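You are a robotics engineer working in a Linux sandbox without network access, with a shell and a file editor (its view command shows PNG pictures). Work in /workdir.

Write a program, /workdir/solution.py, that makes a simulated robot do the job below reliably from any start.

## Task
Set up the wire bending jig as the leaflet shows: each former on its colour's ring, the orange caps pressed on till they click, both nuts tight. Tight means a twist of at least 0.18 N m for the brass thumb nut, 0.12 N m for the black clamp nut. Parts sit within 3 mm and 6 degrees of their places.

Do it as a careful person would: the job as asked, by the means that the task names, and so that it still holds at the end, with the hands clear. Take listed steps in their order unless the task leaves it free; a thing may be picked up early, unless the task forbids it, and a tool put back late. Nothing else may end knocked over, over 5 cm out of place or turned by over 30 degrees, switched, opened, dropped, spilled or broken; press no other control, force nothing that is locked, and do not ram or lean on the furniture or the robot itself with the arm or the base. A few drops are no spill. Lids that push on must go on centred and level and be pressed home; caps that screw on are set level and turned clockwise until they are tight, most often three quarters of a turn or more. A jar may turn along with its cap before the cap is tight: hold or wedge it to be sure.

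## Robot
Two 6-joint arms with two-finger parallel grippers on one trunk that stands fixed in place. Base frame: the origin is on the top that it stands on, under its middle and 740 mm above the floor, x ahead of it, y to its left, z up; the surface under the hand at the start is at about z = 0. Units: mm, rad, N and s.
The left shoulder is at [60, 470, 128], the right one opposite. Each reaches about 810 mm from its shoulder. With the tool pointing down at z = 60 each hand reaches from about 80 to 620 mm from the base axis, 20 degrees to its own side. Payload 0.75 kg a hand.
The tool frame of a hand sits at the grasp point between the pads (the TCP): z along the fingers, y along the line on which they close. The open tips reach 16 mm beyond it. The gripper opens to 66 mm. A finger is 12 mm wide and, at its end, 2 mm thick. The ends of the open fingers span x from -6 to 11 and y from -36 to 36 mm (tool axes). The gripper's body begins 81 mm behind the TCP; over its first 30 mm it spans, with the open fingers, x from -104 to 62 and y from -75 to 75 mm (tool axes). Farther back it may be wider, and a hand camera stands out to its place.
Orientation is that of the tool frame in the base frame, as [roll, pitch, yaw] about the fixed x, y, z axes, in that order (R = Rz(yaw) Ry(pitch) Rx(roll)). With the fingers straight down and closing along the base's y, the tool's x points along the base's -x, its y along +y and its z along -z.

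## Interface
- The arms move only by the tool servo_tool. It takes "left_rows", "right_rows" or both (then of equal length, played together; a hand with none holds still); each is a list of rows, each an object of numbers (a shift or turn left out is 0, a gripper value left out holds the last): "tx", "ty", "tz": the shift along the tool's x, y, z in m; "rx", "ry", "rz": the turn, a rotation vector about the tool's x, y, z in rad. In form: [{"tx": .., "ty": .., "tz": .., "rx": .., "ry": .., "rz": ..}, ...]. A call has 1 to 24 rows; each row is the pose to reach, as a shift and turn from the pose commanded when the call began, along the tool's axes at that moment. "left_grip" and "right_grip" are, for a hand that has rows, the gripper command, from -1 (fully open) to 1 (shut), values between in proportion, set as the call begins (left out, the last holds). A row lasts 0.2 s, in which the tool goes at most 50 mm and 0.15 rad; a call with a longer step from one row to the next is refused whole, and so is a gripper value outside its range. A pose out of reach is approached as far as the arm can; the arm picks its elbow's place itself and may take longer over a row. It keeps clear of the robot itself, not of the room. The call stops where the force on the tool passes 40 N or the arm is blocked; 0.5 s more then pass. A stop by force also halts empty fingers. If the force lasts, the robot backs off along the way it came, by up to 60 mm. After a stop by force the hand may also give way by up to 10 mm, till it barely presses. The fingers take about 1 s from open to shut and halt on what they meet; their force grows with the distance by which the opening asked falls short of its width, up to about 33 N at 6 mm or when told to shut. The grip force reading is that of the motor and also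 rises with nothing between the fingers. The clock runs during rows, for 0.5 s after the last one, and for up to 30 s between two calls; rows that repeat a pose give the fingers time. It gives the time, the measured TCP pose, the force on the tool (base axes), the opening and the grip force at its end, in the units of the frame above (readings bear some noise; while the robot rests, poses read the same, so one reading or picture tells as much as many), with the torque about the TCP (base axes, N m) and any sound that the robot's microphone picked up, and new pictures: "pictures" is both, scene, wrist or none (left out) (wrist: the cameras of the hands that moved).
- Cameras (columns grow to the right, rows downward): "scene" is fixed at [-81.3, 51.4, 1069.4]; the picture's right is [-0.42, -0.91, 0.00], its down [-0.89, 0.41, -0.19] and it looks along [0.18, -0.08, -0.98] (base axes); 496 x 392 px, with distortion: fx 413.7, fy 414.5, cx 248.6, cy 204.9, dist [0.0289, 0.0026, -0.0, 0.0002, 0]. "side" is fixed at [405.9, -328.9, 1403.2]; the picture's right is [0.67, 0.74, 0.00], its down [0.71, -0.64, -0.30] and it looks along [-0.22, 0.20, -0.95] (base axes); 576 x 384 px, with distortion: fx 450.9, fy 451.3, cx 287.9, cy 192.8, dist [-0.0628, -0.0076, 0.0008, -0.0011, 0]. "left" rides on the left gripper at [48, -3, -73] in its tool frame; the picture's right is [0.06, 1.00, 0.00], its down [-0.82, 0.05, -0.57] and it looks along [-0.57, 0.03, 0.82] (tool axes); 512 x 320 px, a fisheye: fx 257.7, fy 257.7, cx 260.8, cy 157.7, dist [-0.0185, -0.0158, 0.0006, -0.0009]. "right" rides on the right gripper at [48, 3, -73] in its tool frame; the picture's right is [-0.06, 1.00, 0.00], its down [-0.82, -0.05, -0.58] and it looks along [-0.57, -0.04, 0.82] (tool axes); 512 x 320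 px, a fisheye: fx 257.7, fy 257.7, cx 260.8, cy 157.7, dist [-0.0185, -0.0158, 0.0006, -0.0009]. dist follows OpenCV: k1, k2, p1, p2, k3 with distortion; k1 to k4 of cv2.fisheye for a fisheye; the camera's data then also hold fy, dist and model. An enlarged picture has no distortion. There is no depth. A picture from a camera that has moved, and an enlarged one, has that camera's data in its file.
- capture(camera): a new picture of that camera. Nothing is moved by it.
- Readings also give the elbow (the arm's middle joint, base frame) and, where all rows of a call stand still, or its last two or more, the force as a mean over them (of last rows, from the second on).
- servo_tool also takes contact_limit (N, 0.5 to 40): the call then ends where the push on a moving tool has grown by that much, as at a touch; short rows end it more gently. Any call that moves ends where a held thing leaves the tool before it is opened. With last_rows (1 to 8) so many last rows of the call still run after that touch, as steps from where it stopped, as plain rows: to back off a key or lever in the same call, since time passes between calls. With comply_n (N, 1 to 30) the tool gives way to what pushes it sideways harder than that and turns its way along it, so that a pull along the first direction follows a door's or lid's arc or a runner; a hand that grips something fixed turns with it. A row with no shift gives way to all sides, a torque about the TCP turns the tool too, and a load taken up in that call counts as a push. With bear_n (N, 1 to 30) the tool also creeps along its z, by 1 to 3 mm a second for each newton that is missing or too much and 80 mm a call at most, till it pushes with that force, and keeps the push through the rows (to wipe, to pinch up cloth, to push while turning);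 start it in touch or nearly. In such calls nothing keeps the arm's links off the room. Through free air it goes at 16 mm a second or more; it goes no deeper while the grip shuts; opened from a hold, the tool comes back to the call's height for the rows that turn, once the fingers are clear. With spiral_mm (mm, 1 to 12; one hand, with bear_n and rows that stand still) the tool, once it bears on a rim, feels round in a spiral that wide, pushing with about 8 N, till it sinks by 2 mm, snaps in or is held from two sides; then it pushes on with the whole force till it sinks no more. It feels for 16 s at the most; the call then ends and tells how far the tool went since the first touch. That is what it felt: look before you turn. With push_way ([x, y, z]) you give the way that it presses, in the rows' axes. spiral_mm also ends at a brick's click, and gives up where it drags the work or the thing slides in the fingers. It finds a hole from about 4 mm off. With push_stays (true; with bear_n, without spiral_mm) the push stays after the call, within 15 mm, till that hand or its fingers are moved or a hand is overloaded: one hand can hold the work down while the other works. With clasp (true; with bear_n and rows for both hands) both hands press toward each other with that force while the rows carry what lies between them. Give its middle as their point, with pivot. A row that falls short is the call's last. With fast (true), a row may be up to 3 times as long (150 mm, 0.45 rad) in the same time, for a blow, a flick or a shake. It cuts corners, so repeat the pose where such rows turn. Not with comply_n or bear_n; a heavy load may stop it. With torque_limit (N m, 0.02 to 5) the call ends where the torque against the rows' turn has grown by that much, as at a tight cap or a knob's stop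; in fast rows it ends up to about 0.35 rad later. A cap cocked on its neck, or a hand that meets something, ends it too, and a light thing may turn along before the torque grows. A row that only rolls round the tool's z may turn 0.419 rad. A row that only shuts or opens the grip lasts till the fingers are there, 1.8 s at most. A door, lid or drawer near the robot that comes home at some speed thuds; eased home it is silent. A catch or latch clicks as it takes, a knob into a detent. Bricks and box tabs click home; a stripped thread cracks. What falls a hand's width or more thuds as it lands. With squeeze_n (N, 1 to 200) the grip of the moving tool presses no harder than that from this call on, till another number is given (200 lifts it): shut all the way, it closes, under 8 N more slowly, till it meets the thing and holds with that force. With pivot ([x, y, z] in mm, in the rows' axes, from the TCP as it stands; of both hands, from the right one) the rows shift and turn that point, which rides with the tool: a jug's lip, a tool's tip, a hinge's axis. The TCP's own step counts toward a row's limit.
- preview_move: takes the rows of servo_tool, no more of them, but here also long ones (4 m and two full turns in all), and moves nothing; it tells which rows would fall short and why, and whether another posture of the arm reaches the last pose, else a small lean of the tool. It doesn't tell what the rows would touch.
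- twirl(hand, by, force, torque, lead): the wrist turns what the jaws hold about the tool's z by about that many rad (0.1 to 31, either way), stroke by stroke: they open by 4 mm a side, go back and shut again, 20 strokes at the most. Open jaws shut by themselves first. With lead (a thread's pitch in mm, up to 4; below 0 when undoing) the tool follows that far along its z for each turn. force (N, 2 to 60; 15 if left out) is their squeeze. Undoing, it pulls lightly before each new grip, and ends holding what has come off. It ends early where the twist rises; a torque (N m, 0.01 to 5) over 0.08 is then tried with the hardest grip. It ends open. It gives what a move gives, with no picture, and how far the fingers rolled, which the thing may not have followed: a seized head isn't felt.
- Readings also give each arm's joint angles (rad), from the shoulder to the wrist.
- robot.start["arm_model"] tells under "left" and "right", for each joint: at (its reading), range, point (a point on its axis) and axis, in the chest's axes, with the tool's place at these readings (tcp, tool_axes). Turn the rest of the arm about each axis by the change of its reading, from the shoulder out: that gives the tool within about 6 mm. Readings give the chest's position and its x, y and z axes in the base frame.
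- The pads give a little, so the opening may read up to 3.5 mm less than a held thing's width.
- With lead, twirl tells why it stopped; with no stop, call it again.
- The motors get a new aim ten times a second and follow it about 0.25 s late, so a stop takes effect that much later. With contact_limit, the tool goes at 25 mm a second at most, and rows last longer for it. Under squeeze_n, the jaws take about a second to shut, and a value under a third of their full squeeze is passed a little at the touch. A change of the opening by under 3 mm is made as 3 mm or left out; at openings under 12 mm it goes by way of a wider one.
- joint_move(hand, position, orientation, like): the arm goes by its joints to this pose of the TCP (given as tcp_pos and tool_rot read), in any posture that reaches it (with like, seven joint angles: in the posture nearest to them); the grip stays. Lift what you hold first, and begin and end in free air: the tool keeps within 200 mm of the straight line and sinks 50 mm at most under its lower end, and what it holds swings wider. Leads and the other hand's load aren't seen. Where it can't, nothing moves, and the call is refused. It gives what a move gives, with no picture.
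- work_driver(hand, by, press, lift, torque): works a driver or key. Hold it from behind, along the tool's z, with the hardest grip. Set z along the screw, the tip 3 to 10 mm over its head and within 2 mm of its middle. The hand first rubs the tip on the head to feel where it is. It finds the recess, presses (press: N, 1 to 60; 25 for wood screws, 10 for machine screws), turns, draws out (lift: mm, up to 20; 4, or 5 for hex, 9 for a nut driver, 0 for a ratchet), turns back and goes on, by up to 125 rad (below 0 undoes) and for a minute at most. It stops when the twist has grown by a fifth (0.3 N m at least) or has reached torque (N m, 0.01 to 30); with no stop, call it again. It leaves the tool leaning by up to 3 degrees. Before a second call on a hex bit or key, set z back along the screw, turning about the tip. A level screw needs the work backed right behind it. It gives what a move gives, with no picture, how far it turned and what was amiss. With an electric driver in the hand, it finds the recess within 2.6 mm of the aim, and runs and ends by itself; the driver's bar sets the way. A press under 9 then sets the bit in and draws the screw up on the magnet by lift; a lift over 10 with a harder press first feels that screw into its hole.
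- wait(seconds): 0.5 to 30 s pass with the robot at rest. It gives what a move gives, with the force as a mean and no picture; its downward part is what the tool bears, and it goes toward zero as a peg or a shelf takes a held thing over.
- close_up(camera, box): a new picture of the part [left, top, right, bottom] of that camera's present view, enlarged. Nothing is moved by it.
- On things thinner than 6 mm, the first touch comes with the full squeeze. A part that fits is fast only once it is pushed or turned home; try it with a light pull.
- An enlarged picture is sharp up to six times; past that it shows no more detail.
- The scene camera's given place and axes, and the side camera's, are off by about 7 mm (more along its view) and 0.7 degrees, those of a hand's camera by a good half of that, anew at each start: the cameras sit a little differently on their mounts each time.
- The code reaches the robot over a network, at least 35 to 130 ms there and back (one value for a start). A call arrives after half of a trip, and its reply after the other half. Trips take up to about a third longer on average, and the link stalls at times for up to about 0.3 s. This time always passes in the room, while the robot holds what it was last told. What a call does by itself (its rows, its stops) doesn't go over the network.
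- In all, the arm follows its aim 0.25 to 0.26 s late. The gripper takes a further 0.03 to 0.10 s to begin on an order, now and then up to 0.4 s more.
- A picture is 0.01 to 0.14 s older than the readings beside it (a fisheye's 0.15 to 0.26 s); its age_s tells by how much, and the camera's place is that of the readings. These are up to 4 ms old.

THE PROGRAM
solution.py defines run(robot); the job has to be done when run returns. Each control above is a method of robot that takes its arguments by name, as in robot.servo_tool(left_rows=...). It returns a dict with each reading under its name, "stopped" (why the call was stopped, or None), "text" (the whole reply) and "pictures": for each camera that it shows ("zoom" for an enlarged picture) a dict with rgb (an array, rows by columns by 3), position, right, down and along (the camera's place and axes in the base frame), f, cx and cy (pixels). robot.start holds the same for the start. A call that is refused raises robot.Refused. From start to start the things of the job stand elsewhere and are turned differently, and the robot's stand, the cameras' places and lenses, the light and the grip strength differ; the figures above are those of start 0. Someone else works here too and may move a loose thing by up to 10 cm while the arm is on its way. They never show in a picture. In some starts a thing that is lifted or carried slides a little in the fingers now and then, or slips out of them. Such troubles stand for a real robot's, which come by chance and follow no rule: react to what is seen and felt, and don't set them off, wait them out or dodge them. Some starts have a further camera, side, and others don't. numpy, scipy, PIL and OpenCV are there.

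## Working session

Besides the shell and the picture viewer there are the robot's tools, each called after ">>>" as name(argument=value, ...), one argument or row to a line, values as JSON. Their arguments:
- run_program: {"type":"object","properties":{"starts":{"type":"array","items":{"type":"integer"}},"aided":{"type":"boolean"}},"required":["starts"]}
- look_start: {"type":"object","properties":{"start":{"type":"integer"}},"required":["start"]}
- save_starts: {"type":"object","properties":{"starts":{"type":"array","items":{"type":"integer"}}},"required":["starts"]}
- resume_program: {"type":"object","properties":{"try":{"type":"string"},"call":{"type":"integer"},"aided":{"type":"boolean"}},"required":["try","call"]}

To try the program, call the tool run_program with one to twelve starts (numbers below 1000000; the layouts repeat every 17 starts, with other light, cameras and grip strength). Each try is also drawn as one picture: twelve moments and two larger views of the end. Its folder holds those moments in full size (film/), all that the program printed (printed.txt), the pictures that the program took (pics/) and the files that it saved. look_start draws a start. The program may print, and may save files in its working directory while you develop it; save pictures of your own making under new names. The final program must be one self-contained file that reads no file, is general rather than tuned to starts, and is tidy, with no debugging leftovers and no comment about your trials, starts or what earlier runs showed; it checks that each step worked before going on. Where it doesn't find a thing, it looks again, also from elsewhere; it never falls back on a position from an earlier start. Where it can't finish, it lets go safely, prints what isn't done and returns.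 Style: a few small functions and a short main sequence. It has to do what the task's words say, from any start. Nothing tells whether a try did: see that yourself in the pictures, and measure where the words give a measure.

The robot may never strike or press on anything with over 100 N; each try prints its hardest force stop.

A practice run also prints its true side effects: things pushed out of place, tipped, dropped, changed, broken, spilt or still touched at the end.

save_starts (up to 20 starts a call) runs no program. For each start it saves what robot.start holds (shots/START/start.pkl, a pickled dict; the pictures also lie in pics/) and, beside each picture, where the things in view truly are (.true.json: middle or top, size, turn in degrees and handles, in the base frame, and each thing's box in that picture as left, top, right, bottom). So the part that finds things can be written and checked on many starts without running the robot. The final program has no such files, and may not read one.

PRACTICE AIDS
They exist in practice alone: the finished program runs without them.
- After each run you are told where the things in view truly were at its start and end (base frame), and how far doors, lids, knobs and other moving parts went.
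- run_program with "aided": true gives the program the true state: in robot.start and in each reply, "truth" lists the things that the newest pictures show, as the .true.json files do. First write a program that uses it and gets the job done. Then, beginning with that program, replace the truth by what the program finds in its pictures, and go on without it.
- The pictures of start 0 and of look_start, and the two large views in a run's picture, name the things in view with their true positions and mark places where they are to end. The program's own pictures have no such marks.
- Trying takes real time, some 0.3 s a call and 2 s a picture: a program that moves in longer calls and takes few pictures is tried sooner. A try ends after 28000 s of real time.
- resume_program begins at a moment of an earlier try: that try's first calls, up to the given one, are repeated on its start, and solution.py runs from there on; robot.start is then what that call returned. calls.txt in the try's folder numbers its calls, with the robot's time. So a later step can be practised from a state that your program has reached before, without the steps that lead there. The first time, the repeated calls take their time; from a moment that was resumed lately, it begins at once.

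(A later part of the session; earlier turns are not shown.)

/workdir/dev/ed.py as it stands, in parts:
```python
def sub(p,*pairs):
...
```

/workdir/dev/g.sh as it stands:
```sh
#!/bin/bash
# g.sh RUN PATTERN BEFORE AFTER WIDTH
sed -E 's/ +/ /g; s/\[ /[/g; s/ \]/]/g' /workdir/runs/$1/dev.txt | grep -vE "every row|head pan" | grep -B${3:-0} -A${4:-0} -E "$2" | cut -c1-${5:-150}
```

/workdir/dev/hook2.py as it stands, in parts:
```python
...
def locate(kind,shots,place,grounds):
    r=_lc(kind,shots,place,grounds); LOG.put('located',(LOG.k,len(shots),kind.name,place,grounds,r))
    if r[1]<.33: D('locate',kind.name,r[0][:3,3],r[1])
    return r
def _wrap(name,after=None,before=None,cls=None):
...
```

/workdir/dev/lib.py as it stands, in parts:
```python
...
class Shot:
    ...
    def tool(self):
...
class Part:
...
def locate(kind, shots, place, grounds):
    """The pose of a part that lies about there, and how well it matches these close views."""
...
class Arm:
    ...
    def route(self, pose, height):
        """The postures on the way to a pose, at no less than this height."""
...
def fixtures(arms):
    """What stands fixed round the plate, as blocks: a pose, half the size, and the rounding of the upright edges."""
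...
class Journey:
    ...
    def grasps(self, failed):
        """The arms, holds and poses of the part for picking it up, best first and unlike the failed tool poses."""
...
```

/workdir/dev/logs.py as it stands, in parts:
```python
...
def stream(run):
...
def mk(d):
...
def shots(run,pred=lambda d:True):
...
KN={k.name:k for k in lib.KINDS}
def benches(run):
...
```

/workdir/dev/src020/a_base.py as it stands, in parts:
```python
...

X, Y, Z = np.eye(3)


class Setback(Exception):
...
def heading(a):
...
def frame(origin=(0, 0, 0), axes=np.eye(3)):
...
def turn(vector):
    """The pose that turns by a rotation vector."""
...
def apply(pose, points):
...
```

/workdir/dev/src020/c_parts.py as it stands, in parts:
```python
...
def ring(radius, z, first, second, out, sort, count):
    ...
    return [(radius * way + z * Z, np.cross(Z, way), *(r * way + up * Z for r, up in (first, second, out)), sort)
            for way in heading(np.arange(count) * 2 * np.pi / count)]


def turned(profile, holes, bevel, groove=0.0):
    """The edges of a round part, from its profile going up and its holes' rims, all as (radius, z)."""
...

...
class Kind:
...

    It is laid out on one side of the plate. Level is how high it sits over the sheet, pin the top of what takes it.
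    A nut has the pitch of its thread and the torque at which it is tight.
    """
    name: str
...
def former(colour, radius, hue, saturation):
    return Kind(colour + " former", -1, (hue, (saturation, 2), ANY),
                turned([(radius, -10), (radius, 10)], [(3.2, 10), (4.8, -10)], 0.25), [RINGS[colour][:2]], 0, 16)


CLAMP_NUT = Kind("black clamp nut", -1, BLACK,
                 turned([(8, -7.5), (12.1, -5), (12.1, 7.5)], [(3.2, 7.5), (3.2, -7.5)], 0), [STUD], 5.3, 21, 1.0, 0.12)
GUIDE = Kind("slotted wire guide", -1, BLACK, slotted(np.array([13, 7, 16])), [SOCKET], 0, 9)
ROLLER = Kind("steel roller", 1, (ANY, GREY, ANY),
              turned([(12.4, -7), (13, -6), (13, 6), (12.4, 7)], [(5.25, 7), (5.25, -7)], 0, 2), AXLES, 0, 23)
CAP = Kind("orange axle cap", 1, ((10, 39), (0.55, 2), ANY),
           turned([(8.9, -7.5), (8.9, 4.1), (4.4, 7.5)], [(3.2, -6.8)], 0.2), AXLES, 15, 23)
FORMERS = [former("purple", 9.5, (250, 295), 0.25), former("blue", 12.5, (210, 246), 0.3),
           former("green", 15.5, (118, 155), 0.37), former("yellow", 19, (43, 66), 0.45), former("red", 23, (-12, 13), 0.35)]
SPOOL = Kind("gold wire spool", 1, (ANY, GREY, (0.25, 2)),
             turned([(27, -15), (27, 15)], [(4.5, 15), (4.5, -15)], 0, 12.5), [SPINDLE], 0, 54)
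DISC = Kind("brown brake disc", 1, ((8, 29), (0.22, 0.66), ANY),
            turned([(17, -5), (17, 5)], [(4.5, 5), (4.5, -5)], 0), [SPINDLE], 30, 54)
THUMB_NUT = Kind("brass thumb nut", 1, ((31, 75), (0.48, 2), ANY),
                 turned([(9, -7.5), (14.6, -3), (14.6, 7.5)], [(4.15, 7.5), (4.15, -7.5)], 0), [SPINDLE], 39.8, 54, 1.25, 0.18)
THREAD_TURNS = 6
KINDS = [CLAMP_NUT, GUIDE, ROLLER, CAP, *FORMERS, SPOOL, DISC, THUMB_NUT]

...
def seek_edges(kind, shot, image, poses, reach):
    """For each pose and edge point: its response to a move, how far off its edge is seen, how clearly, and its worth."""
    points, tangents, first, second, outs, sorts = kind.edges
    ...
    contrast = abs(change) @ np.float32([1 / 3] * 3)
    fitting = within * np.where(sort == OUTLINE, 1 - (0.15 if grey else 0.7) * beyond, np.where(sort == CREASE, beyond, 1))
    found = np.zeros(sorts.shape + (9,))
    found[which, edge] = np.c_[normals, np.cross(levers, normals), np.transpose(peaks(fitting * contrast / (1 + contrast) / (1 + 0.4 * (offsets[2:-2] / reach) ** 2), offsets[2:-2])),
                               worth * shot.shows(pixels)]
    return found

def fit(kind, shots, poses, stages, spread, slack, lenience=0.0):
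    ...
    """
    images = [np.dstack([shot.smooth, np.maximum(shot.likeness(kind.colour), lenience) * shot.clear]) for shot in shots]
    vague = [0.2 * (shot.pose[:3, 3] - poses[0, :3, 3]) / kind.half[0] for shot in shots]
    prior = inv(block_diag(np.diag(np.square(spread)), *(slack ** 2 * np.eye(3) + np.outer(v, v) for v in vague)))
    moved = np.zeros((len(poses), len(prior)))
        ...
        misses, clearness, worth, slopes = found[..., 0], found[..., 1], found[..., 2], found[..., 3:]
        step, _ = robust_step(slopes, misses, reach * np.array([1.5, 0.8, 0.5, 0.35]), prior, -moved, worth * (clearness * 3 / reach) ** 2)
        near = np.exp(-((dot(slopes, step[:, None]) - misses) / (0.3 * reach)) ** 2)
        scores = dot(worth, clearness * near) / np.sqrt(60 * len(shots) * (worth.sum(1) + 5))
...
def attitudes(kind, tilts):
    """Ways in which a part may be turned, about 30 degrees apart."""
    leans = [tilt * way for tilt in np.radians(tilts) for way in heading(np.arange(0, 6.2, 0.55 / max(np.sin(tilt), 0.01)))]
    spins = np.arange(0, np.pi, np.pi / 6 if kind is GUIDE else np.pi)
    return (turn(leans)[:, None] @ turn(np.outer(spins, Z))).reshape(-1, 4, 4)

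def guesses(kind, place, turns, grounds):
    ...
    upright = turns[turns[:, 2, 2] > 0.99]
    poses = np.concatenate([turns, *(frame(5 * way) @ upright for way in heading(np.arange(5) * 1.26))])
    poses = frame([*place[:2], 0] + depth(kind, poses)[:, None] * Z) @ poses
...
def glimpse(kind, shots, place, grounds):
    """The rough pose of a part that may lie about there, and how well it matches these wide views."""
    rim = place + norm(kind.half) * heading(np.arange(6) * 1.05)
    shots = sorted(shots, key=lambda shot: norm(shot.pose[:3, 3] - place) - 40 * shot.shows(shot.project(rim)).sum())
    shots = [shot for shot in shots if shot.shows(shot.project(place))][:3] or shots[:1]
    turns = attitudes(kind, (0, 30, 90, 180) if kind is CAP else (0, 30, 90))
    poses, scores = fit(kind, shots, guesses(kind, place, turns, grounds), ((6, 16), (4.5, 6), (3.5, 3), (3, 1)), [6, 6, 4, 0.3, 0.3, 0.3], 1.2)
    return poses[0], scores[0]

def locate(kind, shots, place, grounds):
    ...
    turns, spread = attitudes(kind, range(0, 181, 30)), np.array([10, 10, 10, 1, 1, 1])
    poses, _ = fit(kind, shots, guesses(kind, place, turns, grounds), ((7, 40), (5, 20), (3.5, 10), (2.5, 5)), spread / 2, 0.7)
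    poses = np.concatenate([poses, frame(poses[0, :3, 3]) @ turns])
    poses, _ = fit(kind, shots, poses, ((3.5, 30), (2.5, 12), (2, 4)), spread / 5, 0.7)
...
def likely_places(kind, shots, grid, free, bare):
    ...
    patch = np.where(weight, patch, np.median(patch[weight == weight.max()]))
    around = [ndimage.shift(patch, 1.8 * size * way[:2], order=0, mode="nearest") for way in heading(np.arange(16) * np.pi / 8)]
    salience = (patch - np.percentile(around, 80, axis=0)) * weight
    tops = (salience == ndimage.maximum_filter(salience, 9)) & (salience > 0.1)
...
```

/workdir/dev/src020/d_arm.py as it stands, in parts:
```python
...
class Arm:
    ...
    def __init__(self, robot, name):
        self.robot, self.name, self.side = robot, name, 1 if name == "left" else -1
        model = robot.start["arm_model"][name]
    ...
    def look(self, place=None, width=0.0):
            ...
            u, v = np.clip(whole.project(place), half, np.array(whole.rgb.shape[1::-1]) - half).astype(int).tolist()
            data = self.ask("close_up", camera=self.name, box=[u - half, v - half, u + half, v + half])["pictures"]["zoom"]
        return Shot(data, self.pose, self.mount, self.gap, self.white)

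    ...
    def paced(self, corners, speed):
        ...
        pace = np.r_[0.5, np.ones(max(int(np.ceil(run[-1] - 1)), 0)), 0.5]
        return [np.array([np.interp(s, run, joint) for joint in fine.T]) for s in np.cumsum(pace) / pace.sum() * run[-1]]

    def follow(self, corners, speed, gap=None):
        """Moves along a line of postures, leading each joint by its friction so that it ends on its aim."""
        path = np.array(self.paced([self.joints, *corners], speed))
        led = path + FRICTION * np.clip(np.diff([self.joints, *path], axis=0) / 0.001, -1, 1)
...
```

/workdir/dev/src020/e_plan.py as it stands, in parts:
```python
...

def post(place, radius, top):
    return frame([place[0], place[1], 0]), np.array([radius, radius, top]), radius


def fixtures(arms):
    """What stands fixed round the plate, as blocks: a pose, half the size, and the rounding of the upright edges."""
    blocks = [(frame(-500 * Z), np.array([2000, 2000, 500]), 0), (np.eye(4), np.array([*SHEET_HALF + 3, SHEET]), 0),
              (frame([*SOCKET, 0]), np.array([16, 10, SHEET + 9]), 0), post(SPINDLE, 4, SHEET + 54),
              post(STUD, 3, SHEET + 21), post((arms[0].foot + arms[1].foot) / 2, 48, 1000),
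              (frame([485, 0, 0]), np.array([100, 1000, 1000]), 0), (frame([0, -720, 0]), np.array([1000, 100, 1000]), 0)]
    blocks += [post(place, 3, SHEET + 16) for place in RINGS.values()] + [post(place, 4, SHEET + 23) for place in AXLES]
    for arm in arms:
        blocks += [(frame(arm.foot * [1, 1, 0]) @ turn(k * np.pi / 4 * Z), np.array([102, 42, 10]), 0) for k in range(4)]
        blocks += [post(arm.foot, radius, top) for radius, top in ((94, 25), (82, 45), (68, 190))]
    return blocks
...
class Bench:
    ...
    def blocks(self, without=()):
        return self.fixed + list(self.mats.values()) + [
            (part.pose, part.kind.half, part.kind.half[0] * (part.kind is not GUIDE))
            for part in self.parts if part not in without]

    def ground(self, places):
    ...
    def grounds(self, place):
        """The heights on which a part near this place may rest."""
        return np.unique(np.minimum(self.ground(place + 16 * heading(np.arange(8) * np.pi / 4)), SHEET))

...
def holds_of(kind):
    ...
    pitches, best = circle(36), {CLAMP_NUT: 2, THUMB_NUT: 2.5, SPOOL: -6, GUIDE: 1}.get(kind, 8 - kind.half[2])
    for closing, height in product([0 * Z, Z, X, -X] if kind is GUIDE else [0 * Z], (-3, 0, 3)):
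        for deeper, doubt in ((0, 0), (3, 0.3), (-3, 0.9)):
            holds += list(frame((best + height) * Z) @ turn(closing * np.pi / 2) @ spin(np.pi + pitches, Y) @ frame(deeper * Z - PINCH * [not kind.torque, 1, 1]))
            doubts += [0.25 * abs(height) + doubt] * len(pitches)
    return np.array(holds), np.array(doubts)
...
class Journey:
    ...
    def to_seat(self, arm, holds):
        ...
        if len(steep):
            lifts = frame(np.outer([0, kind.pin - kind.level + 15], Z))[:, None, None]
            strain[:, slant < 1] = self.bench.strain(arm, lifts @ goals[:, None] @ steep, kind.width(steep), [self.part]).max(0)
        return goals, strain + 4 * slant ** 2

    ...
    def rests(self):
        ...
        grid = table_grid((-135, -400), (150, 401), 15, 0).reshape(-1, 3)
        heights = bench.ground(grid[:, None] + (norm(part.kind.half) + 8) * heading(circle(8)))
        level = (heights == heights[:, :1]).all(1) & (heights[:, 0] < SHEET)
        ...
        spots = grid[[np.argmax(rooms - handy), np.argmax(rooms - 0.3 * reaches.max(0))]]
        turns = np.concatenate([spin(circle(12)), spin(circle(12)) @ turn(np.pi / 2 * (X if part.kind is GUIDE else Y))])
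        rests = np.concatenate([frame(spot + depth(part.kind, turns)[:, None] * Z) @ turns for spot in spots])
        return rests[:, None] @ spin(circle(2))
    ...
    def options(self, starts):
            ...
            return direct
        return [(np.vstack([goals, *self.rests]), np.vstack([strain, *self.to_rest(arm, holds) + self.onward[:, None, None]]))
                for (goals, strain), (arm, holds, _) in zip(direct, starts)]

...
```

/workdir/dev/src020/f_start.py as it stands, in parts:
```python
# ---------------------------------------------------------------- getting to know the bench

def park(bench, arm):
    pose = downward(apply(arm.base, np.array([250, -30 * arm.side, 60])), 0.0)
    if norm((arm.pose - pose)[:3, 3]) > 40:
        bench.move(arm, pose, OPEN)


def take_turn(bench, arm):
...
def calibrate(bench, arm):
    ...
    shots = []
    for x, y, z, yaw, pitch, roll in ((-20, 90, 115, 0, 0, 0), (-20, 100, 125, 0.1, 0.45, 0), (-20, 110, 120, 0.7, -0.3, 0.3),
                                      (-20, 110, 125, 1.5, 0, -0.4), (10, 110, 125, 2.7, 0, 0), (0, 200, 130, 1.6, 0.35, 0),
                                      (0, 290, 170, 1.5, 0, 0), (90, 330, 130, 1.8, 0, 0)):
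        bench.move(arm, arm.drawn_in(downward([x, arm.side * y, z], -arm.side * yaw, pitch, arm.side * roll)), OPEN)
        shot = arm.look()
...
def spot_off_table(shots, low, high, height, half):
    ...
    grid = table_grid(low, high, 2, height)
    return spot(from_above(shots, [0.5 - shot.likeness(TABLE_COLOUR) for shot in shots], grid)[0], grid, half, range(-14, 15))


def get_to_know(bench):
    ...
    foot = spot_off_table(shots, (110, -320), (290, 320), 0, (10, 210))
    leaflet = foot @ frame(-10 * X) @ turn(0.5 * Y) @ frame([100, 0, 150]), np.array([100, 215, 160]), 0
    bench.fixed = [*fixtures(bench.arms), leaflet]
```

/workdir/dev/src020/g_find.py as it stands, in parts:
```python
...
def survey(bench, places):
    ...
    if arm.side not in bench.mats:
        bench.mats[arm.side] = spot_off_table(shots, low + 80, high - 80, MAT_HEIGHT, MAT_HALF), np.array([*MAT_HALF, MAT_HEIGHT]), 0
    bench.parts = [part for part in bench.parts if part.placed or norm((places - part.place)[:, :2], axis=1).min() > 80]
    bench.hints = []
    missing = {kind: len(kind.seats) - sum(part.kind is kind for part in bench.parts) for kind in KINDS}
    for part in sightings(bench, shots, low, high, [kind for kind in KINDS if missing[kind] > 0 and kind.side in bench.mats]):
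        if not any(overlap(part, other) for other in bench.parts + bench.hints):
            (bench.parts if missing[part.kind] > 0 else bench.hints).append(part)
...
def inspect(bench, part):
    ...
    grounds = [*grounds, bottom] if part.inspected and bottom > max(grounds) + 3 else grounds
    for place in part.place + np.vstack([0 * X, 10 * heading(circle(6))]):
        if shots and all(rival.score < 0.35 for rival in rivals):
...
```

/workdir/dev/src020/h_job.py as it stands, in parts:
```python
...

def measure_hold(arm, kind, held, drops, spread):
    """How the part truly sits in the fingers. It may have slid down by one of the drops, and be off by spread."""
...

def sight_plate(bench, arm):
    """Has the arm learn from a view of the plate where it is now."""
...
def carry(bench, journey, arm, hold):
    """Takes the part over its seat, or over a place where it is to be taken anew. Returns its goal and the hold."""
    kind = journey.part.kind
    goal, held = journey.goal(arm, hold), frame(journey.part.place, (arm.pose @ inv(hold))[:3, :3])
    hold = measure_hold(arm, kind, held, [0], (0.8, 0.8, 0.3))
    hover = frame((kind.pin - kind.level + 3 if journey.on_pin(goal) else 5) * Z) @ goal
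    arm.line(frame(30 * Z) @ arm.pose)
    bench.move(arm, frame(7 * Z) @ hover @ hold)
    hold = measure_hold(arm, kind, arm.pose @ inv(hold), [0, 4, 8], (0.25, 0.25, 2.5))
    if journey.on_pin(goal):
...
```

View /workdir/dev/v.png

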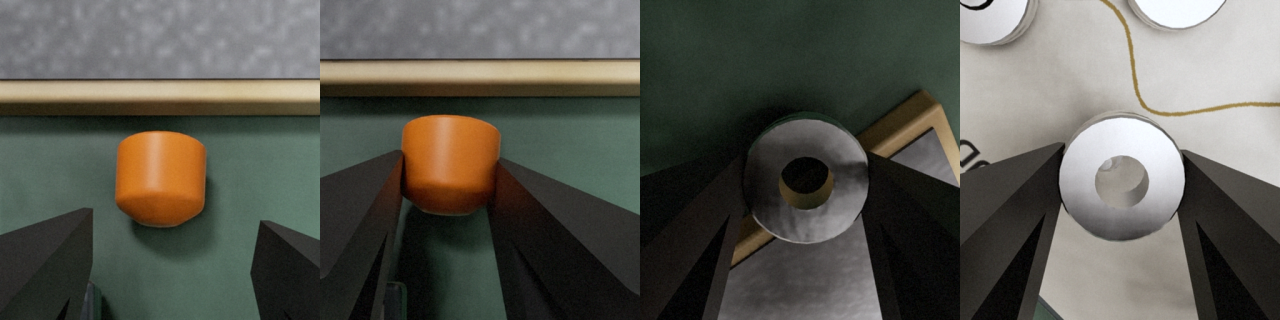

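```bash
cd /workdir && grep -l "left the tool" runs/*/dev.txt; grep -c "thud" runs/*/dev.txt | grep -v ":0"; for r in $(grep -l "left the tool" runs/*/dev.txt); do grep -B3 -A3 -m1 "left the tool" $r | cut -c1-120| sed -E 's/ +/ /g'; done | head -30; grep -hE "\] hold " runs/019*/dev.txt runs/020*/dev.txt | sed -E 's/.*\[ *([^]]*)\]$/\1/' | awk '{if ($3<-2.0|| $3>2) print}' | head -20
```

```text
runs/014_start0/dev.txt
runs/014_start15/dev.txt
runs/015_start10/dev.txt
runs/015_start4/dev.txt
runs/017_start3/dev.txt
runs/017_start3/dev.txt:1
[167 322s #43] roll 36.87 lag 8.4 M 0.02 Fz 2.1 gap 23.8 [ 0.9 -0.32 -0.62]
[174 340s #44] roll 37.82 lag 8.78 M 0.43 Fz 1.6 gap 23.2 [ 1.64 -0.4 -1.24]
[175 343s #44] roll 38.77 lag 8.12 M 0.24 Fz 10.7 gap 17.1 [ 7.51 -9.96 -1.03]
[176 345s #44] >> servo_tool stopped in row 9 (right hand): the held thing left the tool; the commanded pose is now th
[176 345s #44] SETBACK the right arm was stopped in row 9 (right hand): the held thing left the tool; the commanded pose
[182 355s #46] locate slotted wire guide [ -55.21 -148.73 29.51] 0.17
[182 355s #46] part black clamp nut [ -54.98 -147.36 29.71] 1 0.47 TRUE
[477 912s #119] roll 37.47 lag 3.34 M 0.12 Fz 2.5 gap 28.1 [-0.56 0.2 0.86]
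[478 914s #119] roll 38.42 lag 6.6 M 0.33 Fz 5.7 gap 27.7 [-5.26 0.44 0.75]
[479 917s #119] roll 39.37 lag 9.54 M 0.31 Fz 9.5 gap 21.2 [-4.87 9.65 0.45]
[480 920s #119] >> servo_tool stopped in row 8 (left hand): the held thing left the tool; the commanded pose is now th
[480 920s #119] SETBACK the left arm was stopped in row 8 (left hand): the held thing left the tool; the commanded pose 
[486 930s #121] locate brass thumb nut [ 29.95 136.91 18.08] 0.08
[494 939s #125] survey [('red fo', 139, -323, 0.38), ('purple', 74, -312, 0.37), ('yellow', 85, -431, 0.36), ('blue f', 
[485 905s #125] grasp right strain 0.31 lean 0.25 slant 0.0 own 202.94
[486 905s #126] resight 0.44 [0.26 0.1 0.06]
[489 910s #126] gripped 42.9 45.78 [-1.02 0.28 0.73 0.03 -0.26 -0.01]
[490 913s #126] >> servo_tool stopped in row 7 (right hand): the held thing left the tool; the commanded pose is now t
[492 916s #126] SETBACK the right arm was stopped in row 7 (right hand): the held thing left the tool; the commanded pos
[496 923s #128] part red former [ 83.73 -245.96 20.67] 1 0.48 TRUE [ 84. -246. 20.] 0
[498 925s #128] >> preview_move None ['every row is in reach']
[366 746s #89] resight 0.57 [ 0.37 -0.62 -0.57]
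[372 756s #89] gripped 24.2 26.0 [-0.99 0.66 -0.59 -0.26 -0.11 0.16]
[374 758s #90] hold 0.38 [1.27 0.11 1.13] slid 0.38 [1.34 0.11 1.11] 0.48
[375 761s #90] >> servo_tool stopped in row 6 (left hand): the held thing left the tool; the commanded pose is now the
[377 764s #90] SETBACK the left arm was stopped in row 6 (left hand): the held thing left the tool; the commanded pose i
[381 770s #92] locate steel roller [ 83.91 272.95 23.32] 0.08
[385 777s #94] part steel roller [ 31.51 251.09 16.82] 0 0.48 TRUE [ 32. 250. 17.] 0
[457 884s #54] resight 0.53 [0. 0.29 0.22]
[459 888s #54] gripped 25.0 26.0 [-0.55 -0.63 -1.18 0.11 0.02 0.09]
0.01  0.03 -2.75
-0.03 -0.   -2.35
-0.   -0.01 -2.89
0.14 -0.03 -2.06
-0.09  0.02 -2.04
```

```bash
cd /workdir && dev/g.sh 017_start3 "left the tool" 4 8 170 | cut -c1-170 | head -24; cat dev/x.py | head -20
```

```text
[456 884s #53] grasp left strain 0.69 lean 0.63 slant 0.0 own 231.69
[457 884s #54] resight 0.53 [0. 0.29 0.22]
[459 888s #54] gripped 25.0 26.0 [-0.55 -0.63 -1.18 0.11 0.02 0.09]
[460 888s #55] hold 0.46 [-1.31 -0.09 -0.38]
[462 893s #55] >> servo_tool stopped in row 7 (left hand): the held thing left the tool; the commanded pose is now the measured one ['heard: thud', 'stopped in row 7 (lef
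[464 896s #55] SETBACK the left arm was stopped in row 7 (left hand): the held thing left the tool; the commanded pose is now the measured one
[468 904s #57] locate steel roller [34.98 221.13 175.46] 0.11
[476 913s #61] survey [('gold w', 88, 368, 0.51), ('brass ', 151, 364, 0.43), ('orange', -20, 369, 0.38), ('brown ', -55, 419, 0.34), ('steel ', 38, 261, 0.47), ('orange'
[480 920s #63] part steel roller [38.47 262.75 15.71] 1 0.48 TRUE [38. 262. 17.] 0
[483 927s #63] grasp left strain 0.23 lean 0.98 slant 0.0 own 235.61
[484 927s #64] resight 0.5 [-0.23 -0.28 0.3]
[486 931s #64] gripped 25.0 26.0 [0.58 -0.44 0.09 -0.09 0.25 0.13]
[487 931s #65] hold 0.37 [0.31 -0.39 0.11]
[491 940s #66] hold 0.34 [0.05 -0.01 -0.02]

ORDER=[ROLLER]
_thread=thread
def thread(arm,target):
    for k in range(9):
        off=1.5*heading(2.4*k+LOG.k)
        arm.line(frame(off+18*Z)@target,4); arm.settle(frame(off+18*Z)@target,.5)
        h=sink(arm,frame(off)@target); t0=LOG.t; m0=arm.miss(target)
        if h>11:
            if k%3==0:
                r=arm.read(arm.robot.servo_tool(**{arm.name+'_rows':[{}]*4},bear_n=6,spiral_mm=3)); arm.aim=arm.joints
            elif k%3==1:
                a=np.arange(1,25)
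                q=arm.joints_for(frame(off+(h-6)*Z)@target,arm.joints[5])
                qs=q+np.outer(np.sin(a*.9)*np.minimum(a,24-a)/12*.03,np.eye(6)[3])+np.outer(np.cos(a*.9)*np.minimum(a,24-a)/12*.02,np.eye(6)[4])
                arm.play(qs)
            else:
                a=np.arange(1,25); c=apply(target,TIP)
                arm.play(arm.joints_for(frame(c+off+(h-6)*Z)@spin(.2*np.sin(a*np.pi/6))@frame(-c)@target,arm.joints[5]))
            m1=arm.miss(target); t1=LOG.t
```

```bash
cd /workdir && for f in src/*.py; do grep -v '# DEV$' $f | awk -v f=$f 'length>120{c++} END{print f, c}'; done; cat dev/ed.py; python3 -m pyflakes --version 2>&1 | head -1; python3 -m pycodestyle --version 2>&1 | head -1; python3 --version
```

```text
src/a_base.py 
src/b_sight.py 
src/c_parts.py 11
src/d_arm.py 2
src/e_plan.py 6
src/f_start.py 3
src/g_find.py 2
src/h_job.py 
def sub(p,*pairs):
    p='/workdir/src/'+p if '/' not in p else p
    s=open(p).read()
    for a,b in pairs:
        assert s.count(a)==1,(p,a,s.count(a))
        s=s.replace(a,b)
    open(p,'w').write(s)
python3.13: No module named pyflakes
python3.13: No module named pycodestyle
Python 3.13.15
```

```bash
cd /workdir && cat > /tmp/e.py <<'E'
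import sys; sys.path.insert(0,'/workdir/dev')
from ed import sub
sub('c_parts.py',
('for way in heading(np.arange(count) * 2 * np.pi / count)]','for way in heading(circle(count))]'),
('''CLAMP_NUT = Kind("black clamp nut", -1, BLACK,
                 turned([(8, -7.5), (12.1, -5), (12.1, 7.5)], [(3.2, 7.5), (3.2, -7.5)], 0), [STUD], 5.3, 21, 1.0, 0.12)
GUIDE = Kind("slotted wire guide", -1, BLACK, slotted(np.array([13, 7, 16])), [SOCKET], 0, 9)
ROLLER = Kind("steel roller", 1, (ANY, GREY, ANY),
              turned([(12.4, -7), (13, -6), (13, 6), (12.4, 7)], [(5.25, 7), (5.25, -7)], 0, 2), AXLES, 0, 23)
CAP = Kind("orange axle cap", 1, ((10, 39), (0.55, 2), ANY),
           turned([(8.9, -7.5), (8.9, 4.1), (4.4, 7.5)], [(3.2, -6.8)], 0.2), AXLES, 15, 23)
FORMERS = [former("purple", 9.5, (250, 295), 0.25), former("blue", 12.5, (210, 246), 0.3),
           former("green", 15.5, (118, 155), 0.37), former("yellow", 19, (43, 66), 0.45), former("red", 23, (-12, 13), 0.35)]
SPOOL = Kind("gold wire spool", 1, (ANY, GREY, (0.25, 2)),
             turned([(27, -15), (27, 15)], [(4.5, 15), (4.5, -15)], 0, 12.5), [SPINDLE], 0, 54)
DISC = Kind("brown brake disc", 1, ((8, 29), (0.22, 0.66), ANY),
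            turned([(17, -5), (17, 5)], [(4.5, 5), (4.5, -5)], 0), [SPINDLE], 30, 54)
THUMB_NUT = Kind("brass thumb nut", 1, ((31, 75), (0.48, 2), ANY),
                 turned([(9, -7.5), (14.6, -3), (14.6, 7.5)], [(4.15, 7.5), (4.15, -7.5)], 0), [SPINDLE], 39.8, 54, 1.25, 0.18)
THREAD_TURNS = 6
KINDS = [''','''CLAMP_NUT = Kind("black clamp nut", RIGHT, BLACK,
                 turned([(8, -7.5), (12.1, -5), (12.1, 7.5)], [(3.2, 7.5), (3.2, -7.5)]),
                 [STUD], level=5.3, pin=21, pitch=1.0, torque=0.12)
GUIDE = Kind("slotted wire guide", RIGHT, BLACK, slotted(np.array([13, 7, 16])), [SOCKET], level=0, pin=9)
ROLLER = Kind("steel roller", LEFT, (ANY, GREY, ANY),
              turned([(12.4, -7), (13, -6), (13, 6), (12.4, 7)], [(5.25, 7), (5.25, -7)], groove=2),
              AXLES, level=0, pin=23)
CAP = Kind("orange axle cap", LEFT, ((10, 39), (0.55, 2), ANY),
           turned([(8.9, -7.5), (8.9, 4.1), (4.4, 7.5)], [(3.2, -6.8)], bevel=0.2), AXLES, level=15, pin=23)
FORMERS = [former("purple", 9.5, (250, 295), 0.25), former("blue", 12.5, (210, 246), 0.3),
           former("green", 15.5, (118, 155), 0.37), former("yellow", 19, (43, 66), 0.45),
           former("red", 23, (-12, 13), 0.35)]
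SPOOL = Kind("gold wire spool", LEFT, (ANY, GREY, (0.25, 2)),
             turned([(27, -15), (27, 15)], [(4.5, 15), (4.5, -15)], groove=12.5), [SPINDLE], level=0, pin=54)
DISC = Kind("brown brake disc", LEFT, ((8, 29), (0.22, 0.66), ANY),
            turned([(17, -5), (17, 5)], [(4.5, 5), (4.5, -5)]), [SPINDLE], level=30, pin=54)
THUMB_NUT = Kind("brass thumb nut", LEFT, ((31, 75), (0.48, 2), ANY),
                 turned([(9, -7.5), (14.6, -3), (14.6, 7.5)], [(4.15, 7.5), (4.15, -7.5)]),
                 [SPINDLE], level=39.8, pin=54, pitch=1.25, torque=0.18)
THREAD_TURNS = 6
KINDS = ['''),
('''    return Kind(colour + " former", -1, (hue, (saturation, 2), ANY),
                turned([(radius, -10), (radius, 10)], [(3.2, 10), (4.8, -10)], 0.25), [RINGS[colour][:2]], 0, 16)
''','''    edges = turned([(radius, -10), (radius, 10)], [(3.2, 10), (4.8, -10)], bevel=0.25)
    return Kind(colour + " former", RIGHT, (hue, (saturation, 2), ANY), edges, [RINGS[colour][:2]], level=0, pin=16)
'''),
('def turned(profile, holes, bevel, groove=0.0):','def turned(profile, holes, bevel=0.0, groove=0.0):'),
('''    It is laid out on one side of the plate. Level is how high it sits over the sheet, pin the top of what takes it.
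    A nut has the pitch of its thread and the torque at which it is tight.
''','''    It is looked for first on one side of the plate. Level is how high it sits over the sheet, and pin is the top
    of what takes it. A nut has the pitch of its thread and the torque at which it is tight.
'''),
('''    """For each pose and edge point: its response to a move, how far off its edge is seen, how clearly, and its worth."""''',
 '''    """For each pose and edge point: its response to a move, how far off it is seen, how clearly, and its worth."""'''),
('''    fitting = within * np.where(sort == OUTLINE, 1 - (0.15 if grey else 0.7) * beyond, np.where(sort == CREASE, beyond, 1))
    found = np.zeros(sorts.shape + (9,))
    found[which, edge] = np.c_[normals, np.cross(levers, normals), np.transpose(peaks(fitting * contrast / (1 + contrast) / (1 + 0.4 * (offsets[2:-2] / reach) ** 2), offsets[2:-2])),
                               worth * shot.shows(pixels)]
''','''    fitting = within * np.select([sort == OUTLINE, sort == CREASE], [1 - (0.15 if grey else 0.7) * beyond, beyond], 1)
    nearness = 1 / (1 + 0.4 * (offsets[2:-2] / reach) ** 2)
    misses, clearness = peaks(fitting * nearness * contrast / (1 + contrast), offsets[2:-2])
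    found = np.zeros(sorts.shape + (9,))
    found[which, edge] = np.c_[normals, np.cross(levers, normals), misses, clearness, worth * shot.shows(pixels)]
'''),
('''    images = [np.dstack([shot.smooth, np.maximum(shot.likeness(kind.colour), lenience) * shot.clear]) for shot in shots]
''','''    images = [np.dstack([shot.smooth, np.maximum(shot.likeness(kind.colour), lenience) * shot.clear])
              for shot in shots]
'''),
('''        step, _ = robust_step(slopes, misses, reach * np.array([1.5, 0.8, 0.5, 0.35]), prior, -moved, worth * (clearness * 3 / reach) ** 2)
''','''        weights = worth * (clearness * 3 / reach) ** 2
        step, _ = robust_step(slopes, misses, reach * np.array([1.5, 0.8, 0.5, 0.35]), prior, -moved, weights)
'''),
('''    leans = [tilt * way for tilt in np.radians(tilts) for way in heading(np.arange(0, 6.2, 0.55 / max(np.sin(tilt), 0.01)))]
''','''    leans = [tilt * way for tilt in np.radians(tilts)
             for way in heading(np.arange(0, 6.2, 0.55 / max(np.sin(tilt), 0.01)))]
'''),
('heading(np.arange(5) * 1.26)','heading(circle(5))'),
('heading(np.arange(6) * 1.05)','heading(circle(6))'),
('''    turns = attitudes(kind, (0, 30, 90, 180) if kind is CAP else (0, 30, 90))
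    poses, scores = fit(kind, shots, guesses(kind, place, turns, grounds), ((6, 16), (4.5, 6), (3.5, 3), (3, 1)), [6, 6, 4, 0.3, 0.3, 0.3], 1.2)
''','''    poses = guesses(kind, place, attitudes(kind, (0, 30, 90, 180) if kind is CAP else (0, 30, 90)), grounds)
    poses, scores = fit(kind, shots, poses, ((6, 16), (4.5, 6), (3.5, 3), (3, 1)), [6, 6, 4, 0.3, 0.3, 0.3], 1.2)
'''),
('''    poses, _ = fit(kind, shots, guesses(kind, place, turns, grounds), ((7, 40), (5, 20), (3.5, 10), (2.5, 5)), spread / 2, 0.7)
''','''    poses = guesses(kind, place, turns, grounds)
    poses, _ = fit(kind, shots, poses, ((7, 40), (5, 20), (3.5, 10), (2.5, 5)), spread / 2, 0.7)
'''),
('''    around = [ndimage.shift(patch, 1.8 * size * way[:2], order=0, mode="nearest") for way in heading(np.arange(16) * np.pi / 8)]
''','''    around = [ndimage.shift(patch, 1.8 * size * way[:2], order=0, mode="nearest") for way in heading(circle(16))]
'''),
)
sub('a_base.py',('X, Y, Z = np.eye(3)\n','X, Y, Z = np.eye(3)\nLEFT, RIGHT = 1, -1\n'))
sub('d_arm.py',
('1 if name == "left" else -1','LEFT if name == "left" else RIGHT'),
('''            data = self.ask("close_up", camera=self.name, box=[u - half, v - half, u + half, v + half])["pictures"]["zoom"]
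''','''            box = [u - half, v - half, u + half, v + half]
            data = self.ask("close_up", camera=self.name, box=box)["pictures"]["zoom"]
'''),
('''        return [np.array([np.interp(s, run, joint) for joint in fine.T]) for s in np.cumsum(pace) / pace.sum() * run[-1]]
''','''        return np.transpose([np.interp(np.cumsum(pace) / pace.sum() * run[-1], run, joint) for joint in fine.T])
'''),
('path = np.array(self.paced([self.joints, *corners], speed))','path = self.paced([self.joints, *corners], speed)'),
)
sub('e_plan.py',
('''    blocks = [(frame(-500 * Z), np.array([2000, 2000, 500]), 0), (np.eye(4), np.array([*SHEET_HALF + 3, SHEET]), 0),
              (frame([*SOCKET, 0]), np.array([16, 10, SHEET + 9]), 0), post(SPINDLE, 4, SHEET + 54),
              post(STUD, 3, SHEET + 21), post((arms[0].foot + arms[1].foot) / 2, 48, 1000),
              (frame([485, 0, 0]), np.array([100, 1000, 1000]), 0), (frame([0, -720, 0]), np.array([1000, 100, 1000]), 0)]
    blocks += [post(place, 3, SHEET + 16) for place in RINGS.values()] + [post(place, 4, SHEET + 23) for place in AXLES]
    for arm in arms:
        blocks += [(frame(arm.foot * [1, 1, 0]) @ turn(k * np.pi / 4 * Z), np.array([102, 42, 10]), 0) for k in range(4)]
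''','''    table, plate = box(frame(-500 * Z), 2000, 2000, 500), box(frame(), *SHEET_HALF + 3, SHEET)
    walls = box(frame(485 * X), 100, 1000, 1000), box(frame(-720 * Y), 1000, 100, 1000)
    mast, socket = post((arms[0].foot + arms[1].foot) / 2, 48, 1000), box(frame([*SOCKET, 0]), 16, 10, SHEET + 9)
    blocks = [table, plate, *walls, mast, socket, post(SPINDLE, 4, SHEET + 54), post(STUD, 3, SHEET + 21)]
    blocks += [post(place, 3, SHEET + 16) for place in RINGS.values()] + [post(place, 4, SHEET + 23) for place in AXLES]
    for arm in arms:
        blocks += [box(frame(arm.foot * [1, 1, 0]) @ spin(k * np.pi / 4), 102, 42, 10) for k in range(4)]
'''),
('''def post(place, radius, top):
    return frame([place[0], place[1], 0]), np.array([radius, radius, top]), radius
''','''def box(pose, *half, rounding=0):
    """A block to keep clear of: its pose, half its size, and the rounding of its upright edges."""
    return pose, np.array(half), rounding


def post(place, radius, top):
    return box(frame([place[0], place[1], 0]), radius, radius, top, rounding=radius)
'''),
('''    """What stands fixed round the plate, as blocks: a pose, half the size, and the rounding of the upright edges."""''','''    """The blocks for the plate and what stands fixed round it."""'''),
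('''        return self.fixed + list(self.mats.values()) + [
            (part.pose, part.kind.half, part.kind.half[0] * (part.kind is not GUIDE))
            for part in self.parts if part not in without]
''','''        parts = [box(part.pose, *part.kind.half, rounding=0 if part.kind is GUIDE else part.kind.half[0])
                 for part in self.parts if part not in without]
        return [*self.fixed, *self.mats.values(), *parts]
'''),
('heading(np.arange(8) * np.pi / 4)','heading(circle(8))'),
('''    for closing, height in product([0 * Z, Z, X, -X] if kind is GUIDE else [0 * Z], (-3, 0, 3)):
        for deeper, doubt in ((0, 0), (3, 0.3), (-3, 0.9)):
            holds += list(frame((best + height) * Z) @ turn(closing * np.pi / 2) @ spin(np.pi + pitches, Y) @ frame(deeper * Z - PINCH * [not kind.torque, 1, 1]))
''','''    middle = PINCH * Z if kind.torque else PINCH  # a nut is held on the axis of the wrist
    for closing, height in product([0 * Z, Z, X, -X] if kind is GUIDE else [0 * Z], (-3, 0, 3)):
        turns = frame((best + height) * Z) @ turn(closing * np.pi / 2) @ spin(np.pi + pitches, Y)
        for deeper, doubt in ((0, 0), (3, 0.3), (-3, 0.9)):
            holds += list(turns @ frame(deeper * Z - middle))
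'''),
('''        turns = np.concatenate([spin(circle(12)), spin(circle(12)) @ turn(np.pi / 2 * (X if part.kind is GUIDE else Y))])
''','''        upright = spin(circle(12))
        turns = np.concatenate([upright, upright @ spin(np.pi / 2, X if part.kind is GUIDE else Y)])
'''),
('''        return [(np.vstack([goals, *self.rests]), np.vstack([strain, *self.to_rest(arm, holds) + self.onward[:, None, None]]))
''','''        onward = self.onward[:, None, None]
        return [(np.vstack([goals, *self.rests]), np.vstack([strain, *self.to_rest(arm, holds) + onward]))
'''),
)
sub('f_start.py',
('''    for x, y, z, yaw, pitch, roll in ((-20, 90, 115, 0, 0, 0), (-20, 100, 125, 0.1, 0.45, 0), (-20, 110, 120, 0.7, -0.3, 0.3),
                                      (-20, 110, 125, 1.5, 0, -0.4), (10, 110, 125, 2.7, 0, 0), (0, 200, 130, 1.6, 0.35, 0),
                                      (0, 290, 170, 1.5, 0, 0), (90, 330, 130, 1.8, 0, 0)):
''','''    for x, y, z, yaw, pitch, roll in PLATE_VIEWS:
'''),
('''getting to know the bench

''','''getting to know the bench

PLATE_VIEWS = [(-20, 90, 115, 0, 0, 0), (-20, 100, 125, 0.1, 0.45, 0), (-20, 110, 120, 0.7, -0.3, 0.3),
               (-20, 110, 125, 1.5, 0, -0.4), (10, 110, 125, 2.7, 0, 0), (0, 200, 130, 1.6, 0.35, 0),
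               (0, 290, 170, 1.5, 0, 0), (90, 330, 130, 1.8, 0, 0)]


'''),
('''    return spot(from_above(shots, [0.5 - shot.likeness(TABLE_COLOUR) for shot in shots], grid)[0], grid, half, range(-14, 15))
''','''    view, _ = from_above(shots, [0.5 - shot.likeness(TABLE_COLOUR) for shot in shots], grid)
    return spot(view, grid, half, range(-14, 15))
'''),
('''    leaflet = foot @ frame(-10 * X) @ turn(0.5 * Y) @ frame([100, 0, 150]), np.array([100, 215, 160]), 0
''','''    leaflet = box(foot @ frame(-10 * X) @ turn(0.5 * Y) @ frame([100, 0, 150]), 100, 215, 160)
'''))
sub('g_find.py',
('''        bench.mats[arm.side] = spot_off_table(shots, low + 80, high - 80, MAT_HEIGHT, MAT_HALF), np.array([*MAT_HALF, MAT_HEIGHT]), 0
    bench.parts = [part for part in bench.parts if part.placed or norm((places - part.place)[:, :2], axis=1).min() > 80]
''','''        mat = spot_off_table(shots, low + 80, high - 80, MAT_HEIGHT, MAT_HALF)
        bench.mats[arm.side] = box(mat, *MAT_HALF, MAT_HEIGHT)
    bench.parts = [part for part in bench.parts
                   if part.placed or norm((places - part.place)[:, :2], axis=1).min() > 80]
'''),
('''    for part in sightings(bench, shots, low, high, [kind for kind in KINDS if missing[kind] > 0 and kind.side in bench.mats]):
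''','''    kinds = [kind for kind in KINDS if missing[kind] > 0 and kind.side in bench.mats]
    for part in sightings(bench, shots, low, high, kinds):
'''))
sub('h_job.py',
('''    goal, held = journey.goal(arm, hold), frame(journey.part.place, (arm.pose @ inv(hold))[:3, :3])
''','''    goal, between = journey.goal(arm, hold), apply(inv(arm.pose), journey.part.place) * [1, 0, 1]
    held = arm.pose @ frame(between, hold[:3, :3].T)
'''))
E
python3 /tmp/e.py && ./build.sh && awk 'length>120' solution.py
```

```text
        view += 0.5 * bare * from_above(shots, [1 - shot.likeness(TABLE_COLOUR) for shot in shots], grid * [1, 1, 0] + 12 * Z)[0]
            strain[:, slant < 1] = self.bench.strain(arm, lifts @ goals[:, None] @ steep, kind.width(steep), [self.part]).max(0)
```

```bash
cd /workdir && cat > /tmp/e.py <<'E'
import sys,re; sys.path.insert(0,'/workdir/dev')
from ed import sub
sub('d_arm.py',('box = [u - half','window = [u - half'),('box=box)','box=window)'))
sub('c_parts.py',('''        view += 0.5 * bare * from_above(shots, [1 - shot.likeness(TABLE_COLOUR) for shot in shots], grid * [1, 1, 0] + 12 * Z)[0]
''','''        off_table = [1 - shot.likeness(TABLE_COLOUR) for shot in shots]
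        view += 0.5 * bare * from_above(shots, off_table, grid * [1, 1, 0] + 12 * Z)[0]
'''))
sub('e_plan.py',('''            lifts = frame(np.outer([0, kind.pin - kind.level + 15], Z))[:, None, None]
            strain[:, slant < 1] = self.bench.strain(arm, lifts @ goals[:, None] @ steep, kind.width(steep), [self.part]).max(0)
''','''            tools = frame(np.outer([0, kind.pin - kind.level + 15], Z))[:, None, None] @ goals[:, None] @ steep
            strain[:, slant < 1] = self.bench.strain(arm, tools, kind.width(steep), [self.part]).max(0)
'''))
s=open('/workdir/src/h_job.py').read()
a,b=s.index('def measure_hold'),s.index('def sight_plate')
s=s[:a]+'''def seen_hold(arm, kind, shot, poses, spread):
    """The hold that the picture shows, and how well. The part is near one of these poses, most likely the first."""
    fits = [fit(kind, [shot], pose[None], FINE[1:], [*spread, 0.004, 0.004, 0.004], 0.01, 0.4) for pose in poses]
    (pose,), (score,) = fits[np.argmax([scores[0] - 0.03 * (k > 0) for k, (_, scores) in enumerate(fits)])]
    D('hold',score,(pose-poses[0])[:3,3]); LOG.put('held',(LOG.k,kind.name,inv(arm.pose)@pose,inv(arm.pose)@poses[0]))  # DEV
    if arm.gap < 5 or score < 0.06:
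        raise Setback("it was not seen in the fingers")
    return inv(pose) @ arm.pose, score


def hold_once_pinched(arm, part, hold):
    """How the part truly sits in the fingers that have just closed on it."""
    pose = arm.pose @ frame(apply(inv(arm.pose), part.place) * [1, 0, 1], hold[:3, :3].T)
    shot = arm.look(pose[:3, 3], 2 * norm(part.kind.half) + 25)
    return seen_hold(arm, part.kind, shot, [pose], (0.8, 0.8, 0.3))[0]


def hold_once_carried(arm, kind, hold):
    """How the part sits in the fingers after a move, in which it may have slid down or swung round."""
    slid, pivot = frame(np.outer([0, -4, -8], Z)) @ arm.pose @ inv(hold), arm.pose @ frame(PINCH)
    swung = np.concatenate(pivot @ spin(SWINGS[:, None], Y) @ inv(pivot) @ slid)
    shot = arm.look(slid[0, :3, 3], 2 * norm(kind.half) + 25)
    hold, score = seen_hold(arm, kind, shot, slid, (0.25, 0.25, 2.5))
    _, (rival,) = fit(kind, [shot], swung, FINE, [2, 2, 2, 0.03, 0.03, 0.03], 0.01, 0.4)
    D('rival',rival-score)  # DEV
    if rival > score + 0.07:
        raise Setback("it has swung round in the fingers")
    return hold


'''+s[b:]
open('/workdir/src/h_job.py','w').write(s)
sub('h_job.py',('''    kind = journey.part.kind
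    goal, between = journey.goal(arm, hold), apply(inv(arm.pose), journey.part.place) * [1, 0, 1]
    held = arm.pose @ frame(between, hold[:3, :3].T)
    hold = measure_hold(arm, kind, held, [0], (0.8, 0.8, 0.3))
''','''    kind, goal = journey.part.kind, journey.goal(arm, hold)
    hold = hold_once_pinched(arm, journey.part, hold)
'''),
('measure_hold(arm, kind, arm.pose @ inv(hold), [0, 4, 8], (0.25, 0.25, 2.5))','hold_once_carried(arm, kind, hold)'))
sub('/workdir/dev/sum.py',("""max(float(b)-float(a) for a,b in re.findall(r'\\] hold ([\\d.]+) ([\\d.]+)',T))""","""max(f(r'\\] rival (-?[\\d.]+)'))"""))
sub('/workdir/dev/hook2.py',("    if r[1]<.33: D('locate',kind.name,r[0][:3,3],r[1])\n",""))
E
python3 /tmp/e.py; cat >> dev/hook2.py <<'E'
_wrap('inspect',lambda r,bench,part:r or D('notthere',part.kind.name[:12],part.place.round()))
E
cat > dev/x.py <<'E'

_carry0=carry; _RNG=None; _done=set()
def carry(bench,journey,arm,hold):
    global _RNG
    _RNG=_RNG or np.random.default_rng(int(abs(arm.mount[0,3])*1e6)%100000)
    key=(journey.part.kind.name,journey.seat)
    if key not in _done:
        _done.add(key)
        if _RNG.random()<.36:
            kind,goal=journey.part.kind,journey.goal(arm,hold)
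            hover=frame((kind.pin-kind.level+3 if journey.on_pin(goal) else 5)*Z)@goal
            arm.line(frame(30*Z)@arm.pose)
            play=arm.play
            def cut(path,gap=None):
                k=max(1,int(len(path)*_RNG.uniform(.15,.85))); play(path[:k]); play([path[k-1]]*2,min(arm.gap+12,66)); arm.grip(0)
                D('DROP',kind.name[:12],arm.pose[:3,3].round()); raise Setback('dropped on purpose')
            arm.play=cut
            try: bench.move(arm,frame(7*Z)@hover@hold)
            finally: del arm.play
    return _carry0(bench,journey,arm,hold)
E
./build.sh && awk 'length>120' solution.py; wc solution.py; ./build.sh dev dev/x.py
```

```text
 1494  9456 73541 solution.py
```

```bash
cd /workdir && cat dev/src020/*.py | grep -v '# DEV$' > dev/lib0.py && cat > dev/t2.py <<'E'
import sys; sys.path.insert(0,'/workdir/dev')
import logs, lib, lib0, numpy as np, pickle
def all_(L):
    logs.lib=L; logs.KN={k.name:k for k in L.KINDS}; out=[]
    for n,b,j,f in list(logs.benches('020_start38'))[:9]:
        arm,hold,pose=j.grasps([])[0]; out+= [hold,pose,j.goal(arm,hold),np.array(arm.paced([arm.joints,*arm.route(pose@hold,100)],36))]
    out+=[np.array(sorted(np.r_[x[0].ravel(),x[1],x[2]].round(6).tolist() for x in L.fixtures(b.arms)))]
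    st,sh=logs.shots('020_start38',lambda d:d['k']<70); sh={s.k:s for s in sh}
    for kind,n,tag,d in logs.stream('020_start38'):
        if kind=='located' and d[0]<70: out+=list(L.locate(logs.KN[d[2]],[sh[d[0]-1],sh[d[0]]],d[3],d[4]))
    S=[sh[k] for k in range(23,32)]
    out+=[p.pose for p in L.sightings(b,S,(-145,-525),(235,-115),[k for k in L.KINDS if k.side<0])]
    return out
A,B=all_(lib0),all_(lib); print(len(A),len(B),np.round([abs(np.array(a)-b).max() for a,b in zip(A,B)],2))
from lib import *
S=[s for s in pickle.load(open('dev/hb.pkl','rb')) if s[0]=='019_start18' and s[1]['k'] in(110,255)]
for run,d,h,C in S:
    shot=logs.mk(d); a=type('A',(),dict(pose=shot.tool,gap=20,look=lambda s,*a:shot))()
    try: print(hold_once_pinched(a,Part(logs.KN[h[1]],shot.tool@h[3]),inv(h[3]))[:3,3],hold_once_carried(a,logs.KN[h[1]],inv(h[3]))[:3,3])
    except Setback as e: print(e)
E
python3 dev/t2.py
```

```text
73 73 [0.0000e+00 0.0000e+00 0.0000e+00 0.0000e+00 0.0000e+00 0.0000e+00
 0.0000e+00 0.0000e+00 0.0000e+00 0.0000e+00 0.0000e+00 0.0000e+00
 0.0000e+00 0.0000e+00 0.0000e+00 0.0000e+00 0.0000e+00 0.0000e+00
 0.0000e+00 0.0000e+00 0.0000e+00 0.0000e+00 0.0000e+00 0.0000e+00
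 0.0000e+00 0.0000e+00 0.0000e+00 0.0000e+00 0.0000e+00 0.0000e+00
 0.0000e+00 0.0000e+00 0.0000e+00 0.0000e+00 0.0000e+00 0.0000e+00
 0.0000e+00 0.0000e+00 0.0000e+00 0.0000e+00 0.0000e+00 2.0000e-02
 0.0000e+00 0.0000e+00 0.0000e+00 7.8400e+00 3.0000e-02 0.0000e+00
 0.0000e+00 0.0000e+00 0.0000e+00 0.0000e+00 0.0000e+00 0.0000e+00
 0.0000e+00 0.0000e+00 0.0000e+00 4.0000e-02 0.0000e+00 0.0000e+00
 1.0000e-02 0.0000e+00 0.0000e+00 0.0000e+00 0.0000e+00 0.0000e+00
 0.0000e+00 0.0000e+00 2.1896e+02 2.1899e+02 0.0000e+00 0.0000e+00
 0.0000e+00]
it has swung round in the fingers
[ 3.08253082 -0.03242518 11.34314478] [ 2.94688994 -0.06190896 11.61884779]
```

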